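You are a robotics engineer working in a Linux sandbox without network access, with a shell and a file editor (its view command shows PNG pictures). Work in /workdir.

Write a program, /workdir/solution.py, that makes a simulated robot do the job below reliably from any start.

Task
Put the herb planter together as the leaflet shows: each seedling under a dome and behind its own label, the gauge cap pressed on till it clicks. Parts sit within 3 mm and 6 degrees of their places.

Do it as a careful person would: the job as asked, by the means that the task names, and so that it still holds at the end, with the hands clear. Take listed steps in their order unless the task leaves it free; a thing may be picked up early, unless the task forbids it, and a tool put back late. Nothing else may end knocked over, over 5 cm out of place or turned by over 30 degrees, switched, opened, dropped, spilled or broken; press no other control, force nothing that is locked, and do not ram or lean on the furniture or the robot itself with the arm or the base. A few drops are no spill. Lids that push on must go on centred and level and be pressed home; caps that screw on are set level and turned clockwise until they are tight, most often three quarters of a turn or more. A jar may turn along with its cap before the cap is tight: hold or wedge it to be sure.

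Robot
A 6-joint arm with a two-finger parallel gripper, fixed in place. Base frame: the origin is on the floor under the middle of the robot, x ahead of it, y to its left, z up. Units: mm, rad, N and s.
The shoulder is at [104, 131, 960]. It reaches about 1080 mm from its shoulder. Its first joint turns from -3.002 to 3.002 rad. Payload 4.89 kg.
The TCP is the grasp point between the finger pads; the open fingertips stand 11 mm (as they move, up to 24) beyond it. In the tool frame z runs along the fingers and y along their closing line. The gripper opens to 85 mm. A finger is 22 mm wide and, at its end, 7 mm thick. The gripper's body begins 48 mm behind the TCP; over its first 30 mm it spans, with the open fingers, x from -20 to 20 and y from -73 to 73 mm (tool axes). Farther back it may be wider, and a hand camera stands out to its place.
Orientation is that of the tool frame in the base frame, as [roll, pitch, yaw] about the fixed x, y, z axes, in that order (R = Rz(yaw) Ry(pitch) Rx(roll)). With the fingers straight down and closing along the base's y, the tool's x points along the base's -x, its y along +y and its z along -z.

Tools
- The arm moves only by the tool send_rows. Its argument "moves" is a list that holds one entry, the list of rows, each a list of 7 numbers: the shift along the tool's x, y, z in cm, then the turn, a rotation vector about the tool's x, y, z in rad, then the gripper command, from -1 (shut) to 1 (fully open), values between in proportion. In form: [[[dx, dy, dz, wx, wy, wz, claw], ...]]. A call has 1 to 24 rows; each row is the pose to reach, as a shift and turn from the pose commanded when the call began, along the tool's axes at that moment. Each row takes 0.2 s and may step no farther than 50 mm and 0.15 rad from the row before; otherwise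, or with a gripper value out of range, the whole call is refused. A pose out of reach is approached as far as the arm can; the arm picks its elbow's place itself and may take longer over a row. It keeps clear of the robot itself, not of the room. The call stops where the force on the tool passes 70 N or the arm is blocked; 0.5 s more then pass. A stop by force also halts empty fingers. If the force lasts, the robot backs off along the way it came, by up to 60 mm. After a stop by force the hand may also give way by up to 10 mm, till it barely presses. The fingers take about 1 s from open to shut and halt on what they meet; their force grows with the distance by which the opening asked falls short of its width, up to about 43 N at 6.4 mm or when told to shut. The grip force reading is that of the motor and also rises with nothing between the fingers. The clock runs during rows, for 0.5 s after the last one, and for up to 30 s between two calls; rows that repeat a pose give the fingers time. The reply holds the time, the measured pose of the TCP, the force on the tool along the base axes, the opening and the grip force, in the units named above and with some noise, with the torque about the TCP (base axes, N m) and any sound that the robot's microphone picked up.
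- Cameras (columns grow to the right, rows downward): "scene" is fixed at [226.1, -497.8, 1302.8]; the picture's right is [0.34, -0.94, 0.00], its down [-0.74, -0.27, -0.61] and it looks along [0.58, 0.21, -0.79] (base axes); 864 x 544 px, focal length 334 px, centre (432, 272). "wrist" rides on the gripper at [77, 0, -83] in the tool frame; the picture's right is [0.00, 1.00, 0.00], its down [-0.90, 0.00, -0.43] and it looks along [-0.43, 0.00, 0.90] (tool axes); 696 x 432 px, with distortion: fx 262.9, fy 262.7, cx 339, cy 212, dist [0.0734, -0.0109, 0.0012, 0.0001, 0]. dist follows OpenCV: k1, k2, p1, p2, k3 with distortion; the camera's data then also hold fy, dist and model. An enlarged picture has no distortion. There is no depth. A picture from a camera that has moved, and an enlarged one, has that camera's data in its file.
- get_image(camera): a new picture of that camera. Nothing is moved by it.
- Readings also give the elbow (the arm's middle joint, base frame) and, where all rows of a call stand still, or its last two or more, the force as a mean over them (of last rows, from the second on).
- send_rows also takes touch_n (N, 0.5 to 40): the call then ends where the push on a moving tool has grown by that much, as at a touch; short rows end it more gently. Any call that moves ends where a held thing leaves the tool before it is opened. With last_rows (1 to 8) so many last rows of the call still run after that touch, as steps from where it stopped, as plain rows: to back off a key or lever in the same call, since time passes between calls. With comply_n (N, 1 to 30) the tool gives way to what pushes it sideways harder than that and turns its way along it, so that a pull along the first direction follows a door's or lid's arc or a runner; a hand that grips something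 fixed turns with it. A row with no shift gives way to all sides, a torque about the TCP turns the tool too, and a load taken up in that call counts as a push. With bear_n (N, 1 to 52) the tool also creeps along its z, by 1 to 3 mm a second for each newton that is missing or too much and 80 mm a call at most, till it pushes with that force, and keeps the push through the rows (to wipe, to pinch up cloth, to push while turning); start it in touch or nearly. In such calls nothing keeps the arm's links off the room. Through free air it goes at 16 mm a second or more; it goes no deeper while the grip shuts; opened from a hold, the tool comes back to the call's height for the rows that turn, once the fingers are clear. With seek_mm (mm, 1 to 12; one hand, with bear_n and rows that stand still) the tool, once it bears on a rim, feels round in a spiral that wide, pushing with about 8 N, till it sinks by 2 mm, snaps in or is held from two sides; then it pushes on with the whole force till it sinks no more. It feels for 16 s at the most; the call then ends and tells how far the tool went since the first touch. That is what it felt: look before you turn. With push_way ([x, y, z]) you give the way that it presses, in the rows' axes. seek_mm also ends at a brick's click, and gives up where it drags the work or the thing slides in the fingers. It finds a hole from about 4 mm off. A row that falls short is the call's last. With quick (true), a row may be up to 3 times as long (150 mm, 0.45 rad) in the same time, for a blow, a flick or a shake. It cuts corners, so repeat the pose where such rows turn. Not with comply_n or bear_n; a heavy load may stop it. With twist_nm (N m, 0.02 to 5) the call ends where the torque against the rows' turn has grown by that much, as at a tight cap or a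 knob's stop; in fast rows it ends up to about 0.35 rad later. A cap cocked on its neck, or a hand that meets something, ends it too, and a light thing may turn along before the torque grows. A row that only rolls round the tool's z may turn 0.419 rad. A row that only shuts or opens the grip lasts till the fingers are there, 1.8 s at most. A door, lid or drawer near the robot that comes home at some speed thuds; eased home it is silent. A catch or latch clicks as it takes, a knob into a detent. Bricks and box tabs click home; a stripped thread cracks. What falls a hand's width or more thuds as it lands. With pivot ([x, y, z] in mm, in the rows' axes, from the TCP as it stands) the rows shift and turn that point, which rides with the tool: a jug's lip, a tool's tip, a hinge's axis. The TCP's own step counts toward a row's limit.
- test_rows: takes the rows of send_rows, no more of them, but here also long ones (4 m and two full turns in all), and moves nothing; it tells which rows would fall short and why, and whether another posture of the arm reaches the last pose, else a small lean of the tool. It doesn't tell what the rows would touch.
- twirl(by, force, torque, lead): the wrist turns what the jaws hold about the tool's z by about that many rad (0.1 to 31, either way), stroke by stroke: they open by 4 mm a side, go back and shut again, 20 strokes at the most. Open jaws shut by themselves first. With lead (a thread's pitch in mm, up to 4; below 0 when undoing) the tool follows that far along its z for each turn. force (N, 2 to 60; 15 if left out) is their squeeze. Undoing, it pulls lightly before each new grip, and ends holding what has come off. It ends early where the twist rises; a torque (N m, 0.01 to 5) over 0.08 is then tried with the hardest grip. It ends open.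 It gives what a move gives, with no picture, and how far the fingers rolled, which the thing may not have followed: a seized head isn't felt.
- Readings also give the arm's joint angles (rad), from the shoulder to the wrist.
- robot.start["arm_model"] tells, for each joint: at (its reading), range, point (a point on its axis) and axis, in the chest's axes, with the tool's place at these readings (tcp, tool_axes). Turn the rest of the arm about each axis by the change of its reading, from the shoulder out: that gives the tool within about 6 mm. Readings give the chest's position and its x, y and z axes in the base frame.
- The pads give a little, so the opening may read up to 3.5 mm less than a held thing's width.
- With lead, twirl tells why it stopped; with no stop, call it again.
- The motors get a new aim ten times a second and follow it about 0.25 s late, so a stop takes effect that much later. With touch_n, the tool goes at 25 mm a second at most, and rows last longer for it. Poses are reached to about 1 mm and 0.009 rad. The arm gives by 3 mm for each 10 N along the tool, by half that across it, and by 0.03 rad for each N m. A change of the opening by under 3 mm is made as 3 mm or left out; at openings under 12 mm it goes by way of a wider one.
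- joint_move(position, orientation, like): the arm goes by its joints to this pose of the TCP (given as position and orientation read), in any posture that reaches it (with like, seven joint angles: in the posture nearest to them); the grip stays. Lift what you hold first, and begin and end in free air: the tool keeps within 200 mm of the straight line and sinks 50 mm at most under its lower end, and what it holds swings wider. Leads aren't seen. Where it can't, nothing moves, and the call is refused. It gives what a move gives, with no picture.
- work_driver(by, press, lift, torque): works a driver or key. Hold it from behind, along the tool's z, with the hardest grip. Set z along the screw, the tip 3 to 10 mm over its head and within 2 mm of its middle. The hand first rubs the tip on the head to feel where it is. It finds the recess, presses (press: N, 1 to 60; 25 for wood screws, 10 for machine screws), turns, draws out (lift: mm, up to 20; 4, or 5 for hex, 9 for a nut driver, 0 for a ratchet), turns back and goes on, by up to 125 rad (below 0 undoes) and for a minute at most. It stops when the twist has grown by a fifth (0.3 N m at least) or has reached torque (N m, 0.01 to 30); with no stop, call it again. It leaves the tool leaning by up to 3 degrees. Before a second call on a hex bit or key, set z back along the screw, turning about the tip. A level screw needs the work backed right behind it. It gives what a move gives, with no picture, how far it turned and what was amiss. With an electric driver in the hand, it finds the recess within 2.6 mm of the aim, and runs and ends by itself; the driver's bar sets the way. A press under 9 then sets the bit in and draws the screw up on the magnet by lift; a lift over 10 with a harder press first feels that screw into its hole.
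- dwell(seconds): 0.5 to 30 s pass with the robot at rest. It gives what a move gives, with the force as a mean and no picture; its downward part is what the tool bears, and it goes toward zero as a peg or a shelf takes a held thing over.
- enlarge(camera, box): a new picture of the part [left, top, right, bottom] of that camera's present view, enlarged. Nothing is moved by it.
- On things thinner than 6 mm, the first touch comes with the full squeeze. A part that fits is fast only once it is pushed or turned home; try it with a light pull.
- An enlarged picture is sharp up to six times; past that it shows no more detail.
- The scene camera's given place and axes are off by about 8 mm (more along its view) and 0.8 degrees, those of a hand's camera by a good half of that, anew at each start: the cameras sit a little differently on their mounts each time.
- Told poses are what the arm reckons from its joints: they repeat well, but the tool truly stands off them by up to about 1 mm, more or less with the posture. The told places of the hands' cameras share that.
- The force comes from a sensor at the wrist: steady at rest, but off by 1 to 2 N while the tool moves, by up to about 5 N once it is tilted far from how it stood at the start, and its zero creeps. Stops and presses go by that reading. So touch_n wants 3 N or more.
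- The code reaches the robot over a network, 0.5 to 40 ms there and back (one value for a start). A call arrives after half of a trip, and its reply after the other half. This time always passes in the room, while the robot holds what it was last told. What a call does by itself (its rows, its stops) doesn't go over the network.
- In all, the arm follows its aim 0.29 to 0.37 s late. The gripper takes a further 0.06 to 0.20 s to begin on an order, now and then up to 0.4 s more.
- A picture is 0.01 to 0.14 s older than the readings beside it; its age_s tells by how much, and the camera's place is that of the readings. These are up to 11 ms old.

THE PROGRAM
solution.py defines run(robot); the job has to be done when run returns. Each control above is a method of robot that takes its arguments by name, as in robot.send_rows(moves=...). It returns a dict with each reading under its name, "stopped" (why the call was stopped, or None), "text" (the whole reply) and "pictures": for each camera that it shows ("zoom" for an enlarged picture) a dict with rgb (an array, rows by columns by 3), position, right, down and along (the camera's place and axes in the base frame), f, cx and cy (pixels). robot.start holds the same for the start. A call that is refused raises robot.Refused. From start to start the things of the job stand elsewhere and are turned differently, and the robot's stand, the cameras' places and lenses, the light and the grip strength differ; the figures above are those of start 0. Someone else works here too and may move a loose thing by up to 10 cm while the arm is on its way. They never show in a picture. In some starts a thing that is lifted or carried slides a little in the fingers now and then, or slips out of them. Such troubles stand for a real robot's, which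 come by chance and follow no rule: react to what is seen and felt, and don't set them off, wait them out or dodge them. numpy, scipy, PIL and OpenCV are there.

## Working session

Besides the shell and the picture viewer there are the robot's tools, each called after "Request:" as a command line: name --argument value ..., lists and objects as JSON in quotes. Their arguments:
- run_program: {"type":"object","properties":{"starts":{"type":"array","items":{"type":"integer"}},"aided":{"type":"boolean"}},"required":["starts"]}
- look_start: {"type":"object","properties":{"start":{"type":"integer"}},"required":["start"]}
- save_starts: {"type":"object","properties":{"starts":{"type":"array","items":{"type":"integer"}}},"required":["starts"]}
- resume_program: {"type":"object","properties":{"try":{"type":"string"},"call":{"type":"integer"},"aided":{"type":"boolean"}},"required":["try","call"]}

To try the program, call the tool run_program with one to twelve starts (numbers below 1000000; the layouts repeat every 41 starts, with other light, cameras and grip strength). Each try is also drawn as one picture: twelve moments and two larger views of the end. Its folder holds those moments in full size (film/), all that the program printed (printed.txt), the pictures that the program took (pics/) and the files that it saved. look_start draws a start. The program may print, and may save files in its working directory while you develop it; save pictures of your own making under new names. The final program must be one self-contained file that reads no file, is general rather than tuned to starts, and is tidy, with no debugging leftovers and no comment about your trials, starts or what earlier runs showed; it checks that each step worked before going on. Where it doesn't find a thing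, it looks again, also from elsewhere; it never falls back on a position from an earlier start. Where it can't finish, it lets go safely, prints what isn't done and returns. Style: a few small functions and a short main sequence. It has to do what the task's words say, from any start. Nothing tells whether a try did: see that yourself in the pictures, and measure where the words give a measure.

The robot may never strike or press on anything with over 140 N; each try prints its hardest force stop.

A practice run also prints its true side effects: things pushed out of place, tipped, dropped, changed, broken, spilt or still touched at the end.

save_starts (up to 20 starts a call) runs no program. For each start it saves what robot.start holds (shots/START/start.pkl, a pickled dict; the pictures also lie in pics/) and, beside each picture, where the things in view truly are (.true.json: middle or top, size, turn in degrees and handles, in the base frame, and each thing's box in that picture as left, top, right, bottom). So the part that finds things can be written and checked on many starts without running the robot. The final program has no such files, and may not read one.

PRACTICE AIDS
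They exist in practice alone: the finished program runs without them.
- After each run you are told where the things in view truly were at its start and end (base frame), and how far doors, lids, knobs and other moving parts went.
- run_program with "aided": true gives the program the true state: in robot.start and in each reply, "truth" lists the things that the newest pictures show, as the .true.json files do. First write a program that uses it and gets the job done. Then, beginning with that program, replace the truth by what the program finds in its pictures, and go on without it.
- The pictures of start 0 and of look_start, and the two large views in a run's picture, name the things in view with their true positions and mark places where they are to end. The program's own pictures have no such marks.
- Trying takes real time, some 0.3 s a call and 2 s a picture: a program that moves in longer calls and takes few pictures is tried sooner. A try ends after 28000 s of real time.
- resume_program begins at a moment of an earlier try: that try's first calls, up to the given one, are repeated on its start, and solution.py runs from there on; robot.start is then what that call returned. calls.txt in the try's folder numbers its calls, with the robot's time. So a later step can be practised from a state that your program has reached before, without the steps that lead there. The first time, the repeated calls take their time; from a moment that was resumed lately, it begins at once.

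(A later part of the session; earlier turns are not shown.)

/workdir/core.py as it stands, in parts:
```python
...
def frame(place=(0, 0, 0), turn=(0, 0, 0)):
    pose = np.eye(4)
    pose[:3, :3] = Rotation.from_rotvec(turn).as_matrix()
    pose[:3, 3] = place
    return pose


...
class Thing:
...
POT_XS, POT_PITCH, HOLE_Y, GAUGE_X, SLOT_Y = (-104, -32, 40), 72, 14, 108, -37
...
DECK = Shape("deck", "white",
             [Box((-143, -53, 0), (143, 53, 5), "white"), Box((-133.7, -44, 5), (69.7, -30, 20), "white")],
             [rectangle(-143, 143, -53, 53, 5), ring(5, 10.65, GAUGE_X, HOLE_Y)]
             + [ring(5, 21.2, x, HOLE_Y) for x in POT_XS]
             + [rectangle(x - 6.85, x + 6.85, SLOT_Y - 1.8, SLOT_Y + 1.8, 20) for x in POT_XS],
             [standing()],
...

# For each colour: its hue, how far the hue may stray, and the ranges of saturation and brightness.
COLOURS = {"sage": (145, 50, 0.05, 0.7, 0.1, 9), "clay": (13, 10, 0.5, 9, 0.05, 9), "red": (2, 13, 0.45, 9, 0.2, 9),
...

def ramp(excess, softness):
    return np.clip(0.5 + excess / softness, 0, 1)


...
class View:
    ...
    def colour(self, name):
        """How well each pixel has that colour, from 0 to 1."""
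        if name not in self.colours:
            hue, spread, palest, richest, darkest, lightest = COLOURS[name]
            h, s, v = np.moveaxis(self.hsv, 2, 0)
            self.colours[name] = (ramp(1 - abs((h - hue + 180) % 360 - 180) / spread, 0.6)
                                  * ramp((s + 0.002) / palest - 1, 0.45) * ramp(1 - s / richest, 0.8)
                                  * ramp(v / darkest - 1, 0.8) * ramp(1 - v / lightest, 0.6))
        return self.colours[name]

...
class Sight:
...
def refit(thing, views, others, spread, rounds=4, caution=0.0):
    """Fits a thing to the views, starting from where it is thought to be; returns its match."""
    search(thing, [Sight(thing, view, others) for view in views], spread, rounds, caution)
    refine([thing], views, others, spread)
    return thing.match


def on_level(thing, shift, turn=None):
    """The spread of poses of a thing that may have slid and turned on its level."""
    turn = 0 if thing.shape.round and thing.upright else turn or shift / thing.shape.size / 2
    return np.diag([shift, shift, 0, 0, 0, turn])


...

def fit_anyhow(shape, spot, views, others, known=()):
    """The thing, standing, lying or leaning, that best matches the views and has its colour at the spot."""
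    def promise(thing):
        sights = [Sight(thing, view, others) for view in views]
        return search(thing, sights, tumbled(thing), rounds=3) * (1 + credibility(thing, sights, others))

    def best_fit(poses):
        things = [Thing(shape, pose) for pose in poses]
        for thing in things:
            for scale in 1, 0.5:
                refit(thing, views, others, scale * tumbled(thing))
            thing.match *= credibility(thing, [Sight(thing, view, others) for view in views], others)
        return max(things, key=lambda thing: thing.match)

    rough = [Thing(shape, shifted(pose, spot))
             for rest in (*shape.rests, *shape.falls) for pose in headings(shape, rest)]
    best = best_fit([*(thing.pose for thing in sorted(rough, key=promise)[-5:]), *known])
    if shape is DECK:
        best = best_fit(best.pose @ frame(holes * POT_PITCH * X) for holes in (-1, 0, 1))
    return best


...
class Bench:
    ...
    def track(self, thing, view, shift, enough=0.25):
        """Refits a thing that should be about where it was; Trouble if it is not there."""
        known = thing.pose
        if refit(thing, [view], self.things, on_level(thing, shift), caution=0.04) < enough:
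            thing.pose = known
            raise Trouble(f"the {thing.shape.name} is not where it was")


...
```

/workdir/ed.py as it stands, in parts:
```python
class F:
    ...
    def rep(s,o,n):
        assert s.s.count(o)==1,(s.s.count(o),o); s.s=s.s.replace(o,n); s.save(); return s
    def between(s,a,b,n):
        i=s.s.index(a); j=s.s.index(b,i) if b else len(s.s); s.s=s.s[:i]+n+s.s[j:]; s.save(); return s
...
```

```bash
cd /workdir && cat src/g_job.py
```

```text
# ---------------------------------------------------------------- the job

@dataclass
class Step:
    """A part, the earlier part that takes it, and its seat in that part's frame.

    The part hovers `hover` over its seat, meets the opening at `entry`, has `play` sideways there,
    and is let go `drop` over its seat. A close fit has a `hook`: the point of the part that goes
    first, and that point's way past the rim as shifts (x, y, z) and tilts (degrees about x and y).
    """
    name: str
    shape: Shape
    host: str
    seat: tuple
    hover: float
    entry: float
    play: float
    drop: float = 0
    hook: tuple = None


SIDES = "left", "middle", "right"
DECK_HOOK = (143, 53, 0), [(0, 0, 2, 0, 0), (-2.5, -2.5, 3.3, -4.5, 3), (-2.5, -2.5, -3.3, -4.5, 3),
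                           (2.2, 2.2, -6.3, -4.5, 3), (1.8, 1.8, -7, 0, 0)]
CAP_HOOK = (10.3, 0, 0), [(0, 0, 3, 0, 0), (2.2, 0, 2, 0, 14), (2.2, 0, -2.7, 0, 14), (-4, 0, -3.7, 0, 14),
                          (-4, 0, -4, 0, 6), (-3.5, 0, -4, 0, 0)]
STEPS = [Step("deck", DECK, "trough", (0, 0, 58), 25, 11, 2, hook=DECK_HOOK),
         *(Step(f"{side} pot", POT, "deck", (x, HOLE_Y, -41), 66, 46, 4, drop=2) for side, x in zip(SIDES, POT_XS)),
         *(Step(herb.name, herb, f"{side} pot", (0, 0, 4), 60, 46, 3, drop=11) for side, herb in zip(SIDES, SEEDLINGS)),
         Step("gauge tube", TUBE, "deck", (GAUGE_X, HOLE_Y, -52), 66, 57, 0.9),
         Step("gauge float", FLOAT, "gauge tube", (0, 0, 5), 92, 83, 2),
         Step("gauge cap", CAP, "gauge tube", (0, 0, 81), 38, 7, 1.2, hook=CAP_HOOK),
         *(Step(f"{side} dome", DOME, f"{side} pot", (0, 0, 50), 62, 8, 1.5) for side in SIDES),
         *(Step(tag.name, tag, "deck", (x, SLOT_Y, 6), 24, 14, 1.2) for x, tag in zip(POT_XS, LABELS))]


def seat_of(bench, step, height=0):
    return shifted(bench.planter[step.host].pose @ frame(step.seat), height * Z)


def is_seated(part, seat, within=3.5, degrees=6):
    off = inv(seat) @ (facing(part.pose, seat[:3, 1]) if part.shape in LABELS else part.pose)
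    turn = np.arccos(off[2, 2].clip(-1, 1)) if part.shape.round else norm(turn_of(off))
    return norm(apply(off, part.shape.middle) - part.shape.middle) < within and turn < degrees * DEG


def plan(bench, part, step):
    return best_grasp(part, seat_of(bench, step, step.drop), bench.things)


def pick(bench, part, choice):
    """Takes the part up with the chosen grip and grasp."""
    if not choice:
        raise Trouble(f"no grasp reaches the {part.shape.name}")
    arm, (grip, grasp) = bench.arm, choice
    arm.opening = grip.wide
    tool = part.pose @ grasp
    out, tips = way_out(tool), apply(tool, fingertip(grip.width) * Z)
    back = ((apply(part.pose, part.shape.hull) - tips) @ out).max() + 18
    bench.travel(raised(shifted(tool, back * out), TABLE + 135 + tool[2, 3] - tips[2]))
    bench.track(part, bench.look_at(part, 40), 4, 0.55 * part.match)
    bench.move(shifted(part.pose @ grasp, back * out), step=20)
    bench.track(part, bench.look_at(part), 2.5, 0.55 * part.match)
    bench.move(shifted(part.pose @ grasp, (back - 4) * out))
    bench.reaches(shifted(part.pose @ grasp, -grip.sink * out), step=4, touch_n=4)
    if norm((arm.pose - part.pose @ grasp)[:3, 3]) > 4:
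        raise Trouble(f"the fingers were blocked on their way to the {part.shape.name}")
    for opening in grip.closing:
        arm.grip(opening)
    bench.loose.remove(part)
    if not grip.holds(arm.reading):
        arm.grip(grip.wide)
        raise Trouble(f"the fingers missed the {part.shape.name}")
    bench.held, bench.grip, bench.grasp, bench.origin = part, grip, grasp, part.pose
    bench.rise(48)


def measure_hold(bench, view, doubt):
    """Finds how the held part truly sits between the fingers, searching wider the greater the doubt."""
    part, tool, sway = bench.held, bench.arm.pose, bench.grip.sway + 0.04 * doubt
    lever = part.middle - apply(tool, (fingertip(bench.arm.width) - 6) * Z)
    shifts = [(1 + doubt) * tool[:3, 0], 0.3 * tool[:3, 1], 2 * Z]
    turns = [0.008 * tool[:3, 0], sway * tool[:3, 1], 0.008 * tool[:3, 2]]
    spread = np.array([[*shift, 0, 0, 0] for shift in shifts] + [[*np.cross(turn, lever), *turn] for turn in turns])
    if sway:
        refit(part, [view], [], spread, rounds=5, caution=0.04)
    if bench.grip.soft and view.read(view.colour("soil"), view.pixels(apply(part.pose, PLUG_CORE))).mean() < 0.55:
        raise Trouble(f"the {part.shape.name} is not seen in the fingers")
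    bench.grasp = inv(part.pose) @ tool


def line_up(bench, step, doubt):
    """Brings the held part over its seat, measures both afresh, and returns the part's pose in the seat."""
    part, host = bench.held, bench.planter[step.host]
    goal = seat_of(bench, step, step.drop)
    cost, seating = best_seating(part.shape, bench.grip, bench.grasp, goal, bench.things)
    if cost == np.inf:
        raise Trouble(f"the {part.shape.name} cannot be seated as it is held")
    turn = inv(goal) @ seating
    bench.travel(seat_of(bench, step, step.hover) @ turn @ bench.grasp)
    opening = apply(seat_of(bench, step), ring(step.entry, 25)[:, 0])
    view = bench.look(np.vstack([apply(bench.arm.pose @ inv(bench.grasp), part.shape.skin), opening]), 8)
    measure_hold(bench, view, doubt)
    bench.tried.clear()
    with suppress(Trouble):  # a host that is out of sight from here keeps its last measured place
        if host.shape is DECK:
            bench.track(host, bench.look_at(host), 1.5)
        elif host.shape.round and view.holds(view.pixels(opening)).mean() > 0.7:
            bench.track(host, view, 1.5)
    return seat_of(bench, step) @ turn


def lower(bench, seat, height):
    """Lowers the held part to that height over the seat, or until it touches; returns the height reached."""
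    bench.reaches(shifted(seat, height * Z) @ bench.grasp, step=2, touch_n=4)
    return (bench.arm.pose @ inv(bench.grasp))[2, 3] - seat[2, 3]


def tip_in(bench, step, rim):
    """Lifts and tilts the held part, dips its low edge past the rim, draws it against the rim and rights it.

    A round part is tilted the way that raises the hand.
    """
    edge, marks = map(np.array, step.hook)
    towards = spin(heading(bench.grasp[:3, 2] - 0.05 * bench.grasp[:3, 0]) * step.shape.round)
    way = [mark for a, b in zip([0 * marks[0], *marks], marks) for mark in np.linspace(a, b, 6)[1:]]
    moves = [frame(edge + mark[:3], np.append(mark[3:], 0) * DEG) @ frame(-edge) for mark in way]
    bench.arm.send([rim @ towards @ move @ inv(towards) @ bench.grasp for move in moves], touch_n=18)


def insert(bench, step):
    """Puts the held part into its seat, trying around the opening wherever it lands on the rim."""
    for doubt, spread in enumerate((1, 1.4, 2)):
        seat = line_up(bench, step, doubt)
        bench.move(shifted(seat, (step.hover - 2) * Z) @ bench.grasp)
        for k in range(7):
            aim = shifted(seat, bool(k) * spread * step.play * spin(k + spread)[:3, 0])
            if k:
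                bench.move(shifted(aim, (step.entry + 4) * Z) @ bench.grasp, step=5)
            height = lower(bench, aim, step.drop or -2.5)
            if step.hook and abs(height - step.entry) < 4:
                tip_in(bench, step, shifted(aim, height * Z))
                height = lower(bench, aim, -2.5)
            if height < step.drop + 3.5:
                return seat
            bench.move(shifted(aim, max(step.entry + 4, height + 2) * Z) @ bench.grasp, step=5)
    raise Trouble(f"the {step.name} does not go in")


def let_go(bench, pose):
    """Opens the fingers, leaving the held part at that pose, and lifts them clear of it."""
    part, grip = bench.held, bench.grip
    bench.arm.grip(grip.width + grip.slack)
    part.pose, bench.held = pose, None
    bench.loose.append(part)
    bench.rise(grip.length + 50)


def set_down(bench, pose):
    """Takes the held part over the pose and lowers it till it is there or touches."""
    bench.travel(shifted(pose, 48 * Z) @ bench.grasp)
    bench.move(shifted(pose, 46 * Z) @ bench.grasp)
    lower(bench, pose, -1)
    let_go(bench, bench.arm.pose @ inv(bench.grasp))


def free_spots(bench, shape, others):
    """For each way to lie flat, the pose where the table has the most room for the shape within easy reach."""
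    trough = bench.planter["trough"].pose
    spots = apply(trough, np.mgrid[-360:361:20, -160:101:20, 0:1].reshape(3, -1).T)
    rests = [pose for pose in (*shape.rests, *shape.falls) if abs(pose[2, 2]) < 0.5] or shape.rests
    for turn, rest in product((-90, 0, 180), rests):
        pose = spin(heading(trough[:3, 0]) + turn * DEG) @ rest
        shifts = (spots - apply(pose, shape.middle)) * (1, 1, 0)
        hulls = apply(pose, shape.hull) + shifts[:, None]
        room = np.min([thing.distance(hulls).min(axis=1) for thing in others], axis=0)
        best = np.argmax(np.minimum(room, 100) - 0.2 * abs(norm((spots - BASE)[:, :2], axis=1) - 680))
        if room[best] > 15:
            yield shifted(pose, shifts[best])


def roomier_way(part, others, length):
    """The shift of that length that takes a part toward freer room and easier reach."""
    def room(way):
        clear = np.array([other.distance(hull + share * way).min() for other in others for share in (0.3, 0.6, 1)])
        return np.minimum(np.minimum(clear, 4 * clear), 30).sum() - max(0, norm((part.middle + way - BASE)[:2]) - 950)

    hull = apply(part.pose, part.shape.hull)
    return max((length * spin(turn * DEG)[:3, 0] for turn in range(0, 360, 20)), key=room)


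def drag(bench, part, others):
    """Draws a part a little way with the shut fingertips resting on it."""
    hull, way = apply(part.pose, part.shape.hull), roomier_way(part, others, 45)
    tool = poking(hull[np.argmax(hull[:, 2] - 0.4 * norm((hull - part.middle)[:, :2], axis=1))], others)
    bench.arm.grip(0)
    bench.travel(shifted(tool, 30 * Z))
    bench.reaches(shifted(tool, -8 * Z), step=2, touch_n=3)
    bench.arm.send([bench.arm.aim] * 4 + glide(bench.arm.aim, shifted(bench.arm.aim, way), 3), bear_n=6)
    bench.arm.aim = bench.arm.pose


def fish(bench, pot, rod, others):
    """Draws a pot that stands beyond reach closer by dipping a rod into it, and puts the rod back."""
    outward, way = unit((pot.middle - BASE) * (1, 1, 0)), roomier_way(pot, others, 90)
    dipped = frame(pot.pose[:3, 3] + 8 * outward + 14 * Z, 26 * DEG * np.cross(outward, Z))
    pick(bench, rod, best_grasp(rod, dipped, others))
    tool = best_seating(rod.shape, bench.grip, bench.grasp, dipped, bench.things)[1] @ bench.grasp
    bench.travel(shifted(tool, 65 * dipped[:3, 2]))
    for shift in 0 * way, way, way + 65 * dipped[:3, 2]:
        bench.reaches(shifted(tool, shift), step=4, touch_n=6)
    set_down(bench, bench.origin)


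def lay_aside(bench, part, step):
    """Lays an awkwardly placed part on a free spot, from where it can be taken to its seat, or else pulls it along."""
    shape, others = part.shape, [thing for thing in bench.things if thing is not part]
    for pose in free_spots(bench, shape, others):
        choice = best_grasp(part, pose, others)
        if choice and best_grasp(Thing(shape, pose), seat_of(bench, step, step.drop), others):
            pick(bench, part, choice)
            return set_down(bench, best_seating(shape, *choice, pose, others)[1])
    rods = [thing for thing in bench.loose if thing.shape is FLOAT]
    if shape is POT and part.upright and norm((part.middle - BASE)[:2]) > 1080 and rods:
        fish(bench, part, rods[0], others)
    elif part.match > 0.3:
        drag(bench, part, others)
    raise Trouble(f"no grasp reaches the {shape.name}")


def place(bench, step):
    """Takes the step's part to its seat and makes sure that it stays there."""
    seat = seat_of(bench, step)
    parts = [thing for thing in bench.loose if thing.shape is step.shape]
    part = min(parts, key=lambda thing: norm(thing.middle - seat[:3, 3]), default=None)
    if not part:
        raise Trouble(f"the {step.name} was not found")
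    bench.tried.append(replace(part))
    if bench.upset and min(0.22, 0.6 * part.match) > examine(bench, part, seat):
        raise Trouble(f"the {step.name} is not where it was")
    if not is_seated(part, seat):
        if step.shape in LABELS:
            part.pose = facing(part.pose, seat[:3, 1])
        choice = plan(bench, part, step)
        if not choice:
            lay_aside(bench, part, step)
            examine(bench, part)
            choice = plan(bench, part, step)
        pick(bench, part, choice)
        let_go(bench, insert(bench, step))
        bench.track(part, bench.look_at(part), 1.5)
    bench.loose.remove(part)
    bench.planter[step.name], bench.tried = part, []


def review(bench):
    """Measures afresh, from several sides, how the parts sit in the planter."""
    views = bench.look_around(bench.planter["deck"].middle + 25 * Z, 100)
    for part in bench.planter.values():
        if part.shape in (DECK, POT):
            refit(part, views, bench.things, on_level(part, 1.5), caution=0.04)
        elif part.shape in (CAP, DOME, *LABELS):
            for scale in 1, 0.5:
                refit(part, views, bench.things, scale * np.diag([2, 2, 2, 0.08, 0.08, 0.08]), rounds=5, caution=0.02)


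def straighten(bench, part, seat):
    """Stands a leaning part upright by closing the fingers on it where it belongs; a round one from two sides."""
    grip = part.shape.grips[0]
    others = [thing for thing in bench.things if thing is not part and thing.shape not in (TUBE, FLOAT)]
    lean = apply(part.pose, grip.foot + grip.length / 2 * Z) - apply(seat, grip.foot + grip.length / 2 * Z)
    opening = grip.width + 12 + grip.length * norm(part.pose[:2, 2])
    for turns in [(0, 180), (90, 270)][:1 + part.shape.round]:
        tool = most_upright([shifted(seat @ grasp, lean * (1, 1, 0)) for tilt in range(-40, 41, 5)
                             for grasp in grasps(replace(grip, turns=turns), tilt * DEG)], opening, others)
        bench.arm.opening = opening
        bench.travel(shifted(tool, 60 * Z))
        bench.move(tool, step=4, touch_n=4)
        bench.move(shifted(tool, -(lean @ tool[:3, 1]) * tool[:3, 1]), step=4)
        lean -= (lean @ tool[:3, 1]) * tool[:3, 1]
        bench.arm.grip(0)
        bench.arm.grip(opening)
        bench.rise(60)
    part.pose = seat


def askew(bench):
    """The parts that are in their holes but lean, with the poses that they should have."""
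    for step in (step for step in STEPS if step.shape in (CAP, *LABELS) and step.name in bench.planter):
        part, seat, limits = bench.planter[step.name], seat_of(bench, step), (3, 3.5)
        if step.shape is CAP:
            seat, limits = bench.planter["deck"].pose @ frame((GAUGE_X, HOLE_Y, 29)), (2, 2)
        if part.match > 0.2 and is_seated(part, seat, 22, 25) and not is_seated(part, seat, *limits):
            yield part, seat


def true_up(bench):
    """The gauge and the labels have play in their holes; this measures them and straightens those that lean."""
    review(bench)
    for _ in range(3):
        for part, seat in list(askew(bench)):
            straighten(bench, part, seat)
            review(bench)


def press_cap(bench):
    """Presses the cap straight down with the shut fingers until it clicks."""
    arm, others = bench.arm, [thing for thing in bench.things if thing.shape not in (CAP, FLOAT)]
    true_up(bench)
    for force in 50, 60, 60:
        if arm.clicked:
            return
        tool = poking(apply(bench.planter["gauge cap"].pose, 54 * Z), others)
        arm.grip(0)
        bench.travel(shifted(tool, 20 * Z))
        arm.move(shifted(tool, -8 * Z), step=2, touch_n=4)
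        while not arm.clicked and arm.reading["ft_force"][2] < force and arm.aim[2, 3] > tool[2, 3] - 40:
            if not arm.send([shifted(arm.aim, -1.5 * Z)] * 2):
                break
        bench.rise(90)
        true_up(bench)


def inspect(bench):
    """Checks that the gauge, the domes and the labels, which sit loosely, are all still as they belong."""
    true_up(bench)
    for step in (step for step in STEPS if step.shape in (DOME, *LABELS)):
        part = bench.planter[step.name]
        if part.match < 0.2 or not is_seated(part, seat_of(bench, step)):
            bench.loose.append(bench.planter.pop(step.name))
    if bench.loose:
        raise Trouble(f"the {bench.loose[0].shape.name} is out of its seat")


def withdraw(bench):
    """Sets down whatever is held, if possible where it came from, and lifts the hand clear."""
    with suppress(Trouble):
        if bench.held:
            bench.rise(30)
            set_down(bench, bench.origin)
    with suppress(Trouble):
        if bench.held:
            lower(bench, bench.arm.aim @ inv(bench.grasp), TABLE - 5 - bench.arm.aim[2, 3])
            let_go(bench, bench.arm.pose @ inv(bench.grasp))
    with suppress(Trouble):
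        bench.rise(max(0, TABLE + 230 - bench.arm.aim[2, 3]))


def steps_left(bench):
    return [step for step in STEPS if step.name not in bench.planter]


def assemble(bench):
    """Does whatever steps of the leaflet are not done yet."""
    for step in STEPS:
        if step.name not in bench.planter:
            if step.shape is CAP:
                bench.arm.clicked = False
            place(bench, step)
        if step.shape is CAP and not bench.arm.clicked:
            press_cap(bench)
    inspect(bench)


def run(robot):
    bench, setbacks = Bench(robot), Counter()
    while setbacks[len(bench.planter)] < 6:
        try:
            if not bench.calibrated:
                calibrate(bench)
            if not bench.planter:
                find_trough(bench)
            survey(bench, [step.shape for step in steps_left(bench)])
            assemble(bench)
            break
        except Trouble as trouble:
            print(f"Stopped short, as {trouble}.")
            bench.upset, bench.mishap = True, bench.arm.pose[:3, 3]
            withdraw(bench)
            setbacks[len(bench.planter)] += 1
    undone = [step.name for step in steps_left(bench)] + ["the cap's click"] * (not bench.arm.clicked)
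    print(f"Not done: {', '.join(undone)}." if undone else "The planter is put together.")
```

```bash
cd /workdir && cat src/a_geometry.py src/c_arm.py src/e_plan.py; cat build.sh; cat ed.py
```

```text
"""Assembles the herb planter in the leaflet's order, guided by the hand camera and by touch.

Lengths are in mm and poses are 4x4 matrices. A part's frame has its origin in the middle of its
foot and z up. The planter's frame has x toward the gauge and y toward the back.
"""
import re
from collections import Counter
from contextlib import suppress
from dataclasses import dataclass, replace
from itertools import cycle, islice, product
from operator import itemgetter

import cv2
import numpy as np
from numpy.linalg import inv, norm
from scipy.linalg import block_diag
from scipy.ndimage import maximum_filter
from scipy.optimize import least_squares
from scipy.spatial.transform import Rotation

X, Y, Z = np.eye(3)
DEG = np.pi / 180


class Trouble(Exception):
    """A step could not be done."""


# ---------------------------------------------------------------- geometry

def frame(place=(0, 0, 0), turn=(0, 0, 0)):
    pose = np.eye(4)
    pose[:3, :3] = Rotation.from_rotvec(turn).as_matrix()
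    pose[:3, 3] = place
    return pose


def spin(angle):
    return frame(turn=angle * Z)


def shifted(pose, by):
    return frame(by) @ pose


def apply(pose, points):
    return points @ pose[:3, :3].T + pose[:3, 3]


def unit(v):
    return v / np.maximum(norm(v, axis=-1, keepdims=True), 1e-9)


def turn_of(pose):
    return Rotation.from_matrix(pose[:3, :3]).as_rotvec()


def heading(v):
    return np.arctan2(v[1], v[0])


def wrap(angle):
    return (angle + np.pi) % (2 * np.pi) - np.pi


def facing(pose, back):
    """The pose, or the same turned by half a turn, whichever has its y that way."""
    return pose @ spin(np.pi * (pose[:3, 1] @ back < 0))


def leaning(tilt):
    """The tool pointing down, its camera toward +x and its fingers leaning that way by tilt."""
    return frame(turn=np.pi * X) @ frame(turn=tilt * Y)


# ---------------------------------------------------------------- the arm

BASE = np.array([60.0, 0.0, 960.0])
UPPER_ARM, FOREARM, WRIST_ASIDE, WRIST_LINK, HAND_LENGTH = 425.0, 392.0, 133.5, 100.0, 242.0


@dataclass
class Posture:
    swing: float
    roll: float
    spare: float
    balls: np.ndarray


def posture(tool):
    """The first and last joint angles at a tool pose, the reach to spare, and balls that cover wrist and forearm."""
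    along = tool[:3, 2]
    wrist = tool[:3, 3] - HAND_LENGTH * along - BASE
    swing = heading(wrist) - np.arcsin(min(1, WRIST_ASIDE / norm(wrist[:2])))
    out = np.array([np.cos(swing), np.sin(swing), 0])
    aside = np.cross(Z, out)
    link = unit(np.cross(along, aside))
    roll = np.arctan2(np.cross(-link, tool[:3, 0]) @ along, -link @ tool[:3, 0])
    knuckle = wrist - WRIST_LINK * link - WRIST_ASIDE * aside
    span = norm(knuckle)
    bend = np.arccos(np.clip((UPPER_ARM**2 + span**2 - FOREARM**2) / (2 * UPPER_ARM * span), -1, 1))
    rise = np.arctan2(knuckle[2], knuckle @ out) + bend
    elbow = UPPER_ARM * (np.cos(rise) * out + np.sin(rise) * Z)
    centres = np.vstack([np.linspace(elbow, knuckle, 6), np.linspace(knuckle, wrist - WRIST_LINK * link, 3),
                         wrist, wrist + 50 * along]) + BASE
    angles_left = 1.88 - abs(swing), 2.96 - abs(roll), 0.93 - abs(along @ aside)
    spare = min(span - 234, UPPER_ARM + FOREARM - span, 200 * min(angles_left))
    return Posture(swing, roll, spare, np.column_stack([centres, np.full(len(centres), 60)]))


def reachable(tool, margin=6):
    return posture(tool).spare > margin


def glide(start, end, step, turn_step=0.14):
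    """Poses on the straight way from start to end, turning the way round that the last joint allows."""
    a, b = posture(start), posture(end)
    quat = Rotation.from_matrix((end @ inv(start))[:3, :3]).as_quat()
    wanted = (b.swing - a.swing) - (b.roll - a.roll)
    twist = wanted + wrap(2 * np.arctan2(quat[2], quat[3]) - wanted)
    lean = turn_of(inv(spin(twist) @ start) @ end)
    way = end[:3, 3] - start[:3, 3]
    count = int(max(1, np.ceil(norm(way) / step), np.ceil(np.hypot(twist, norm(lean)) * 1.05 / turn_step)))
    poses = []
    for t in np.arange(1, count + 1) / count:
        pose = spin(twist * t) @ start @ frame(turn=lean * t)
        pose[:3, 3] = start[:3, 3] + way * t
        poses.append(pose)
    return poses


class Arm:
    """Sends absolute poses as rows and keeps track of the pose last commanded."""

    def __init__(self, robot):
        self.robot = robot
        self.reading = robot.start
        self.aim = self.pose
        self.opening = self.width
        self.free_moves = 1
        self.clicked = False

    @property
    def pose(self):
        return frame(self.reading["position"], Rotation.from_euler("xyz", self.reading["orientation"]).as_rotvec())

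    @property
    def width(self):
        return self.reading["gripper_width"]

    def send(self, poses, **options):
        """Runs through the poses; False if the robot stopped on the way."""
        claw = float(np.clip(self.opening / 42.5 - 1, -1, 1))
        for first in range(0, len(poses), 20):
            steps = [inv(self.aim) @ pose for pose in poses[first:first + 20]]
            rows = [[*map(float, step[:3, 3] / 10), *map(float, turn_of(step)), claw] for step in steps]
            try:
                self.reading = self.robot.send_rows(moves=[rows], **options)
            except self.robot.Refused as refusal:
                raise Trouble(f"a move was refused: {refusal}") from refusal
            self.aim = self.aim @ steps[-1]
            self.clicked |= bool(re.search("heard:.*(snap|click)", self.reading["text"]))
            if self.reading["stopped"]:
                self.aim, self.free_moves = self.pose, 1
                return False
        return True

    def move(self, target, step=40, **options):
        """Goes straight to the target in rows of that length; False if it did not get there."""
        if not self.send(glide(self.aim, target, step) + [target], **options):
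            return False
        miss = inv(self.aim) @ self.pose
        self.free_moves = self.free_moves + 1 if norm(miss[:3, 3]) < 4 else 1
        self.aim = self.aim @ frame(miss[:3, 3] / self.free_moves, turn_of(miss) / self.free_moves)
        return self.free_moves > 1

    def grip(self, opening):
        self.opening = opening
        self.send([self.aim])


# ---------------------------------------------------------------- planning

def fingertip(opening):
    """How far the fingertips stand beyond the TCP."""
    return 11 + 53.8 * (np.sqrt(1 - ((opening / 2 - 5.2) / 57.15) ** 2) - 0.758)


def hand(opening):
    """The gripper and its camera, in the tool frame."""
    half, tip = opening / 2, fingertip(opening)
    solids = [Box((-20, -half - 42, tip - 74), (20, half + 42, tip - 60)), Box((-20, -66, -95), (20, 66, tip - 74)),
              Cone(-200, 45, -63, 43), Box((40, -20, -130), (100, 20, -86)), Box((-65, -20, -145), (-40, 20, -100))]
    for width, thickness, first, last in (11, 7.5, 0, 20), (12, 14, 20, 36), (14, 24, 36, 45), (14, 32, 45, 60):
        solids += [Box((-width, y, tip - last), (width, y + thickness, tip - first)) for y in (half, -half - thickness)]
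    return Shape("hand", "", solids)


def gaps(tool, points, things, floor=TABLE):
    """The least distance of the arm and of points that ride with the tool from the floor and from each thing."""
    balls = posture(tool).balls
    points = np.vstack([apply(tool, points), balls[:, :3]])
    radii = np.pad(balls[:, 3], (len(points) - len(balls), 0))
    found = [(points[:, 2] - radii).min() - floor]
    for thing in things:
        near = norm(points - thing.middle, axis=1) < thing.shape.size + radii + 25
        if near.any():
            found.append((thing.distance(points[near]) - radii[near]).min())
    return np.array(found)


def awkwardness(tool, points, things):
    """How cramped a working pose is; infinite if the arm cannot take it or rise from it."""
    if not all(reachable(shifted(tool, rise * Z)) for rise in (0, 110)):
        return np.inf
    room = gaps(tool, points, things)
    if room.min() < 0.5:
        return np.inf
    return (np.maximum(0, 14 - room) ** 2).sum() + 3 * posture(tool).roll ** 2


def way_out(tool):
    """The upward direction along which the open fingers pass a part on both sides."""
    return unit(Z - tool[2, 1] * tool[:3, 1])


def grasps(grip, tilt, from_below=0):
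    """The tool poses, in the part's frame, that hold it with the fingers leaning by tilt."""
    dip, side = abs(np.sin(tilt)), np.sign(tilt)
    toward_corner = np.clip(11 - (grip.length - 9) / max(dip, 1e-3), 0, 8)
    past = (11 + toward_corner) * np.cos(tilt)
    further = (dip > 0.6) * (min(max(past, 4), grip.deepest) - past)
    contact = frame(side * further * X) @ leaning(tilt) @ frame((side * toward_corner, 0, -fingertip(grip.width)))
    foot = frame(grip.foot, grip.across * np.pi / 2 * Y) @ frame(from_below * grip.length * Z, from_below * np.pi * X)
    return [foot @ frame((11 - toward_corner) * dip * Z) @ spin(turn * DEG) @ contact for turn in grip.turns]


def best_seating(shape, grip, grasp, seat, things):
    """The cost and the part's pose for seating it. A round part may be turned at will, a label if need be."""
    points = np.vstack([hand(grip.width + slack).hull for slack in (0, grip.slack)])
    turns = dict.fromkeys(range(0, 360, 10), 0) if shape.round else {0: 0, 180: 400} if shape in LABELS else {0: 0}
    seats = [(cost, seat @ spin(turn * DEG)) for turn, cost in turns.items()]
    return min(((cost + awkwardness(pose @ grasp, points, things), pose) for cost, pose in seats), key=itemgetter(0))


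def best_grasp(part, seat, things):
    """The grip and the grasp that best suit both the part's place and its seat, or None."""
    def can_enter(tool):
        backed = [shifted(tool, back * way_out(tool)) for back in (6, 20, 40)]
        return all(reachable(pose) and gaps(pose, spread, others + [part]).min() > 0 for pose in backed)

    others, least, best = [thing for thing in things if thing is not part], np.inf, None
    for grip in part.shape.grips:
        spread = hand(grip.wide).hull
        points = np.vstack([spread, hand(grip.width).hull])
        for tilt, side, from_below in product(grip.tilts, (-1, 1), (0, 1) if seat[2, 2] < 0.8 else (0,)):
            if (effort := grip.cost + tilt**2 / 8) >= least:
                break
            options = sorted(((awkwardness(part.pose @ grasp, points, others) + effort, grasp)
                              for grasp in grasps(grip, side * tilt * DEG, from_below)), key=itemgetter(0))
            options = (option for option in options if option[0] < least and can_enter(part.pose @ option[1]))
            for cost, grasp in islice(options, 1 if part.shape.round else 2):
                cost += best_seating(part.shape, grip, grasp, seat, others)[0]
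                if cost < least:
                    least, best = cost, (grip, grasp)
    return best


def most_upright(tools, opening, things):
    """The most upright of the tool poses in which the hand has room at that opening."""
    points = hand(opening).hull
    costs = [awkwardness(tool, points, things) + 1e4 * (1 + tool[2, 2]) for tool in tools]
    if min(costs) == np.inf:
        raise Trouble("the fingers cannot get to a part")
    return tools[np.argmin(costs)]


def poking(spot, things):
    """A tool pose that has the shut fingertips on the spot."""
    tools = [frame(spot + 11 * abs(np.sin(tilt)) * Z) @ spin(turn) @ leaning(tilt) @ frame(-fingertip(0) * Z)
             for tilt, turn in product(np.arange(-70, 71, 10) * DEG, np.arange(0, 360, 15) * DEG)]
    return most_upright(tools, 0, things)


def raised(tool, level, inset=0):
    """The pose lifted to that level, and drawn in toward the robot by the inset or as far as its reach demands."""
    tool = shifted(tool, max(0, level - tool[2, 3]) * Z)
    inward = unit((BASE - tool[:3, 3]) * (1, 1, 0))
    return next(filter(reachable, (shifted(tool, way * inward) for way in range(inset, 300, 10))), tool)


def route(start, goal, points, things, floor):
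    """The corners of the lowest way up, across and down that keeps clear of everything."""
    def clear(a, b, height, room):
        return all(reachable(pose, 1) and gaps(pose, points, things, height).min() > room for pose in glide(a, b, 15))

    at_start, at_goal = (min(12, gaps(pose, points, things).min()) - 1 for pose in (start, goal))
    going_down = max(min(at_start, at_goal), -0.5)
    for room, inset, level in product((25, 14), (0, 50, 120), min(start[2, 3], goal[2, 3]) + np.arange(0, 400, 20)):
        a, b = raised(start, level, inset), raised(goal, level, inset)
        legs = (a, b, floor, room), (start, a, TABLE, min(at_start, going_down)), (b, goal, TABLE, going_down)
        if all(clear(*leg) for leg in legs):
            return [a, b, goal]
    raise Trouble("no free way was found")


def viewpoints(target, distance, side, slant, turn):
    """Tool poses that look down at the target from that side, or as nearly so as the arm can; the nearest first."""
    tool = spin(side + np.pi) @ frame(turn=-slant * Y) @ spin(np.pi + turn) @ leaning(12 * DEG)
    axis = unit(np.cross(Z, BASE - target))
    for backing in range(0, 300, 20):
        sight = np.array([77, 0, -83]) + (distance + backing) * np.array([-np.sin(12 * DEG), 0, np.cos(12 * DEG)])
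        poses = [frame(target, lean * DEG * axis) @ tool @ frame(-sight) for lean in sorted(range(-32, 70, 4), key=abs)]
        yield from list(filter(reachable, poses))[:1]
cat src/a_geometry.py src/b_shapes.py src/c_arm.py src/d_vision.py src/e_plan.py src/f_bench.py src/g_job.py > core.py
if [ "$1" = final ]; then cp core.py solution.py; else cat core.py src/z_debug.py > solution.py; fi
class F:
    def __init__(s,n): s.n='/workdir/src/'+n+'.py'; s.s=open(s.n).read()
    def rep(s,o,n):
        assert s.s.count(o)==1,(s.s.count(o),o); s.s=s.s.replace(o,n); s.save(); return s
    def between(s,a,b,n):
        i=s.s.index(a); j=s.s.index(b,i) if b else len(s.s); s.s=s.s[:i]+n+s.s[j:]; s.save(); return s
    def save(s): open(s.n,'w').write(s.s)
```

```bash
cd /workdir && cp -r src tmp/src_v13 && cat > tmp/e1.py <<'EOF'
from ed import F
f=F('d_vision')
f.between('# For each colour:','def ramp','''# For each colour, one or more bands: the hue, how far it may stray, and the ranges of saturation and brightness.
COLOURS = {"sage": [(145, 50, 0.05, 0.7, 0.1, 9)], "clay": [(13, 10, 0.5, 9, 0.05, 9)],
           "red": [(2, 13, 0.45, 9, 0.2, 9)], "blue": [(214, 22, 0.22, 9, 0.05, 9)],
           "green": [(105, 35, 0.3, 9, 0.15, 9)], "leaf": [(100, 30, 0.3, 9, 0.33, 9)],
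           "blade": [(110, 40, 0.3, 9, 0.04, 0.3)], "purple": [(300, 40, 0.22, 9, 0.08, 9)],
           "yellow": [(48, 10.5, 0.52, 9, 0.2, 9), (60, 7, 0.3, 9, 0.7, 9)], "soil": [(0, 360, 0.001, 9, 0.001, 0.36)],
           "white": [(0, 360, 0.001, 0.14, 0.55, 9)], "paper": [(0, 360, 0.001, 0.24, 0.36, 9)]}


''')
f.between('        if name not in self.colours:','        return self.colours[name]','''        if name not in self.colours:
            h, s, v = np.moveaxis(self.hsv, 2, 0)
            self.colours[name] = np.max([ramp(1 - abs((h - hue + 180) % 360 - 180) / spread, 0.6)
                                         * ramp((s + 0.002) / palest - 1, 0.45) * ramp(1 - s / richest, 0.8)
                                         * ramp(v / darkest - 1, 0.8) * ramp(1 - v / lightest, 0.6)
                                         for hue, spread, palest, richest, darkest, lightest in COLOURS[name]], axis=0)
''')
f.rep('''def fit_anyhow(shape, spot''','''def lookalikes(thing):
    """The other poses in which a thing looks much the same: a deck's holes repeat along its length."""
    return [thing.pose @ frame(holes * POT_PITCH * X) for holes in (-1, 1) if thing.shape is DECK]


def fit_anyhow(shape, spot''')
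f.rep('''    if shape is DECK:
        best = best_fit(best.pose @ frame(holes * POT_PITCH * X) for holes in (-1, 0, 1))
    return best
''','''    return best_fit([best.pose, *lookalikes(best)]) if lookalikes(best) else best
''')
f=F('f_bench')
f.between('        known = thing.pose\n        if refit(thing, [view], self.things','            thing.pose = known','''        known, others = thing.pose, [other for other in self.things if other is not thing]
        match = refit(thing, [view], others, on_level(thing, shift), caution=0.04)
        rivals = [refit(Thing(thing.shape, pose), [view], others, on_level(thing, 6)) for pose in lookalikes(thing)]
        if match < max([enough, *rivals]):
''')
EOF
python tmp/e1.py && sh build.sh && awk 'length>120' core.py; grep -n "COLOURS" src/*.py *.py | grep -v "^core\|^solution" | head; cat src/z_debug.py | head -120; ls runs/073_start193 | head -50
```

```text
src/d_vision.py:6:COLOURS = {"sage": [(145, 50, 0.05, 0.7, 0.1, 9)], "clay": [(13, 10, 0.5, 9, 0.05, 9)],
src/d_vision.py:45:                                         for hue, spread, palest, richest, darkest, lightest in COLOURS[name]], axis=0)


# ---- practice only
import time, pickle, traceback
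np.set_printoptions(precision=1, suppress=True, linewidth=200)
_print = print
def print(*a):
    with open('log.txt', 'a') as _f: _print(*a, file=_f)
    if str(a[0]).startswith(('Stopped', 'Traceback', 'Not done', 'The ')): _print('[%d]' % _C[0], *a)
_N = [0]; _T = []
def _true(t):
    c = [o for o in _T if 'centre' in o and t.shape.name.split()[-1] == o['name'].split()[-1]]
    if not c: return ''
    o = min(c, key=lambda o: norm(np.array(o['centre']) - t.middle))
    return 'ERR %s %.1f tilt %s' % ((t.middle - o['centre'])[:2], t.pose[2, 3] - o['foot_top_z'][0], o['tilt'])
def _draw(view, things, others, name):
    im = np.clip(view.image, 0, 255).astype(np.uint8).copy()
    for t in things:
        for u, v in view.pixels(apply(t.pose, Sight(t, view, others).edges[:, 0])):
            if abs(u) < 5000 and abs(v) < 5000: cv2.circle(im, (int(round(u)), int(round(v))), 1, (255, 0, 255), -1)
    _N[0] += 1; cv2.imwrite('d%03d_%s.jpg' % (_N[0], name.replace(' ', '_')), im[..., ::-1])
def _wrap(owner, name, after):
    old = getattr(owner, name) if not isinstance(owner, dict) else owner[name]
    def new(*a, **k):
        pre = after(None, None, *a, **k); t0 = time.time()
        try: r = old(*a, **k)
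        except Trouble as e:
            after('err', (pre, e, time.time() - t0), *a, **k); raise
        after('ok', (pre, r, time.time() - t0), *a, **k); return r
    if isinstance(owner, dict): owner[name] = new
    else: setattr(owner, name, new)
def _track(st, x, bench, thing, view, *a, **k):
    if st is None: return thing.pose
    print('   track', thing.shape.name, thing.pose[:3, 3], '%.2f' % (heading(thing.pose[:3, 0]) / DEG) * (not thing.shape.round), 'moved', (thing.pose - x[0])[:3, 3], 'm%.2f' % thing.match, '#%d' % (_N[0] + 1), '' if st == 'ok' else 'FAIL', _true(thing))
    _draw(view, [thing], bench.things, thing.shape.name)
_wrap(Bench, 'track', _track)
def _hold(st, x, bench, view, doubt):
    if st is None: return bench.held.pose
    d = bench.held.pose @ inv(x[0]); R = bench.arm.pose[:3, :3]
    print('   hold foot(tool)', 'soil %.2f' % view.read(view.colour('soil'), view.pixels(apply(bench.held.pose, PLUG_CORE))).mean() if bench.grip.soft else '', (bench.held.pose - x[0])[:3, 3] @ R, 'turn', turn_of(d) @ R / DEG, 'm%.2f' % bench.held.match, 'w', bench.arm.width, '#%d' % (_N[0] + 1), '' if st == 'ok' else 'FAIL', _true(bench.held))
    _draw(view, [bench.held], [], 'held')
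_wrap(globals(), 'measure_hold', _hold)
def _survey(st, x, bench, *a):
    if st is None: return
    print('survey %.0fs' % x[2], 'mount', bench.mount[:3, 3], turn_of(bench.mount) * 1000, 'wb', bench.balance * 100)
    for t in bench.loose + [bench.planter['trough']]: print('  >', t.shape.name, t.middle, round(heading(t.pose[:3, 0]) / DEG, 1), 'lying' * bool(t.pose[2, 2] < .8), '%.2f' % t.match)
_wrap(globals(), 'survey', _survey)
def _place(st, x, bench, step):
    if st is None:
        print('PLACE', step.name, 'call', _C[0], 't', bench.arm.reading['time_s']); _save(bench); _H[0] = step.name; _B[0] = bench
_wrap(globals(), 'place', _place)
def _pick(st, x, bench, part, choice):
    if st == 'ok': print('   tilt %.0f roll %.2f w %.1f f %.1f' % (np.arctan2(bench.grasp[2, 0], -bench.grasp[2, 2]) / DEG, posture(bench.arm.pose).roll, bench.arm.width, bench.arm.reading['finger_force']))
_wrap(globals(), 'pick', _pick)
def _press(st, x, bench):
    if st: print('PRESS', st, bench.arm.clicked, 'call', _C[0])
_wrap(globals(), 'press_cap', _press)
def _inspect(st, x, bench):
    if st is None: _save(bench); print('INSPECT call', _C[0]); return
    for s in STEPS[10:]:
        p = bench.planter.get(s.name)
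        if p is not None:
            off = inv(seat_of(bench, s)) @ p.pose; print('   ', s.name, apply(off, p.shape.middle) - p.shape.middle, 'tilt %.1f' % (np.arccos(min(1, off[2, 2])) / DEG), '%.2f' % p.match, _true(p))
    for p in bench.loose: print('    OUT', p.shape.name, p.pose[:3, 3], turn_of(p.pose) / DEG, '%.2f' % p.match)
_wrap(globals(), 'inspect', _inspect)
def _review(st, x, bench):
    if st != 'ok': return
    p = bench.planter['gauge cap']; off = inv(bench.planter['deck'].pose @ frame((GAUGE_X, HOLE_Y, 29))) @ p.pose
    print('   GAUGE', apply(off, p.shape.middle) - p.shape.middle, 'tilt %.1f' % (np.arccos(min(1, off[2, 2])) / DEG), 'm%.2f' % p.match, _true(p), '| tube', _true(Thing(TUBE, seat_of(bench, STEPS[7]))), 'call', _C[0])
_wrap(globals(), 'review', _review)
def _straight(st, x, bench, part, seat):
    if st is None: print('  STRAIGHTEN', part.shape.name, part.middle - apply(seat, part.shape.middle), 'tilt %.1f' % (np.arccos(min(1, part.pose[2, 2])) / DEG), _true(part), 'call', _C[0])
_wrap(globals(), 'straighten', _straight)
def _insert(st, x, bench, step):
    if st is None: print('  INSERT call', _C[0]); return
    if st == 'ok': print('   in at', (bench.arm.pose @ inv(bench.grasp) - x[1])[:3, 3], 'seat', x[1][:3, 3], bench.arm.reading['ft_force'])
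    else: print('   TROUBLE', x[1])
_wrap(globals(), 'insert', _insert)
_V = []
def _around(st, x, bench, *a):
    if st == 'ok': _V[:] = x[1]
_wrap(Bench, 'look_around', _around)
def _examine(st, x, bench, part, seat=None):
    if st is None: return part.middle, part.match
    print('   examine', part.shape.name, x[0][0], 'm%.2f ->' % x[0][1], part.middle, 'tilt %.0f' % (np.arccos(np.clip(part.pose[2, 2], -1, 1)) / DEG), 'm%.2f' % part.match, '#%d' % (_N[0] + 1), '%.0fs' % x[2], _true(part))
    if st != 'ok': return
    ims = []
    for v in _V:
        im = np.clip(v.image, 0, 255).astype(np.uint8).copy()
        for u, w in v.pixels(apply(part.pose, Sight(part, v, bench.things).edges[:, 0])):
            if abs(u) < 5000 and abs(w) < 5000: cv2.circle(im, (int(round(u)), int(round(w))), 1, (255, 0, 255), -1)
        ims.append(cv2.resize(im, (696, 432)))
    _N[0] += 1; cv2.imwrite('d%03d_exam_%s.jpg' % (_N[0], part.shape.name.replace(' ', '_')), np.vstack([np.hstack(ims[:2]), np.hstack(ims[2:])])[..., ::-1])
_wrap(globals(), 'examine', _examine)
def _strays(st, x, bench, shape, views):
    if st is None: _save(bench)
    if st == 'ok': print('   strays', shape.name, 'call', _C[0], '%.0fs' % x[2], ' '.join('%s/%.2f' % (t.middle.round(), t.match) for t in x[1]))
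_wrap(globals(), 'find_strays', _strays)
def _about(st, x, bench, part, step):
    if st is None: print('  TURN ABOUT', part.shape.name)
_wrap(globals(), 'lay_aside', _about)
def _drag(st, x, bench, part, others):
    if st: print('  DRAG', part.shape.name, st, part.middle, '->', bench.arm.pose[:3, 3], bench.arm.pose[:3, 2], bench.arm.reading['ft_force'], 'call', _C[0])
_wrap(globals(), 'drag', _drag)
_DROPS = {}; _D = dict(way=0, on=None); _B = [None]
def _inject(k):
    """Opens the hand in mid-carry, as a slip would."""
    b = _B[0]
    if b is None or not b.held: _D['way'] = 0; return False
    if not _DROPS.get(_H[0]): return False
    rows = k['moves'][0]; last = np.zeros(3)
    for i, row in enumerate(rows):
        _D['way'] += 10 * norm(np.array(row[:3]) - last); last = np.array(row[:3])
        if _D['way'] > _DROPS[_H[0]][0]:
            for r in rows[i:]: r[6] = min(1, r[6] + 0.35)
            print('      DROP injected', _H[0], _DROPS[_H[0]].pop(0), 'call', _C[0]); _DROPS['_fresh'] = True
            if len(rows) < 24: rows += [list(rows[-1])] * min(3, 24 - len(rows))
            return True
_C = [0]; _H = ['']; _SEEN = set()
class _Robot:
calls.txt
d001_trough.jpg
d002_deck.jpg
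d003_deck.jpg
d004_held.jpg
d005_held.jpg
d006_deck.jpg
d007_pot.jpg
d008_pot.jpg
d009_held.jpg
d010_deck.jpg
d011_held.jpg
d012_deck.jpg
d013_held.jpg
d014_deck.jpg
d015_exam_pot.jpg
d016_pot.jpg
d017_pot.jpg
d018_held.jpg
d019_deck.jpg
d020_exam_pot.jpg
d021_exam_pot.jpg
d022_pot.jpg
d023_pot.jpg
d024_held.jpg
d025_deck.jpg
d026_held.jpg
d027_deck.jpg
d028_held.jpg
d029_deck.jpg
d030_exam_pot.jpg
d031_exam_pot.jpg
d032_pot.jpg
d033_pot.jpg
d034_held.jpg
d035_deck.jpg
d036_held.jpg
d037_deck.jpg
d038_held.jpg
d039_deck.jpg
d040_exam_pot.jpg
d041_pot.jpg
d042_pot.jpg
d043_held.jpg
d044_deck.jpg
d045_held.jpg
d046_deck.jpg
d047_held.jpg
d048_deck.jpg
d049_exam_pot.jpg
```

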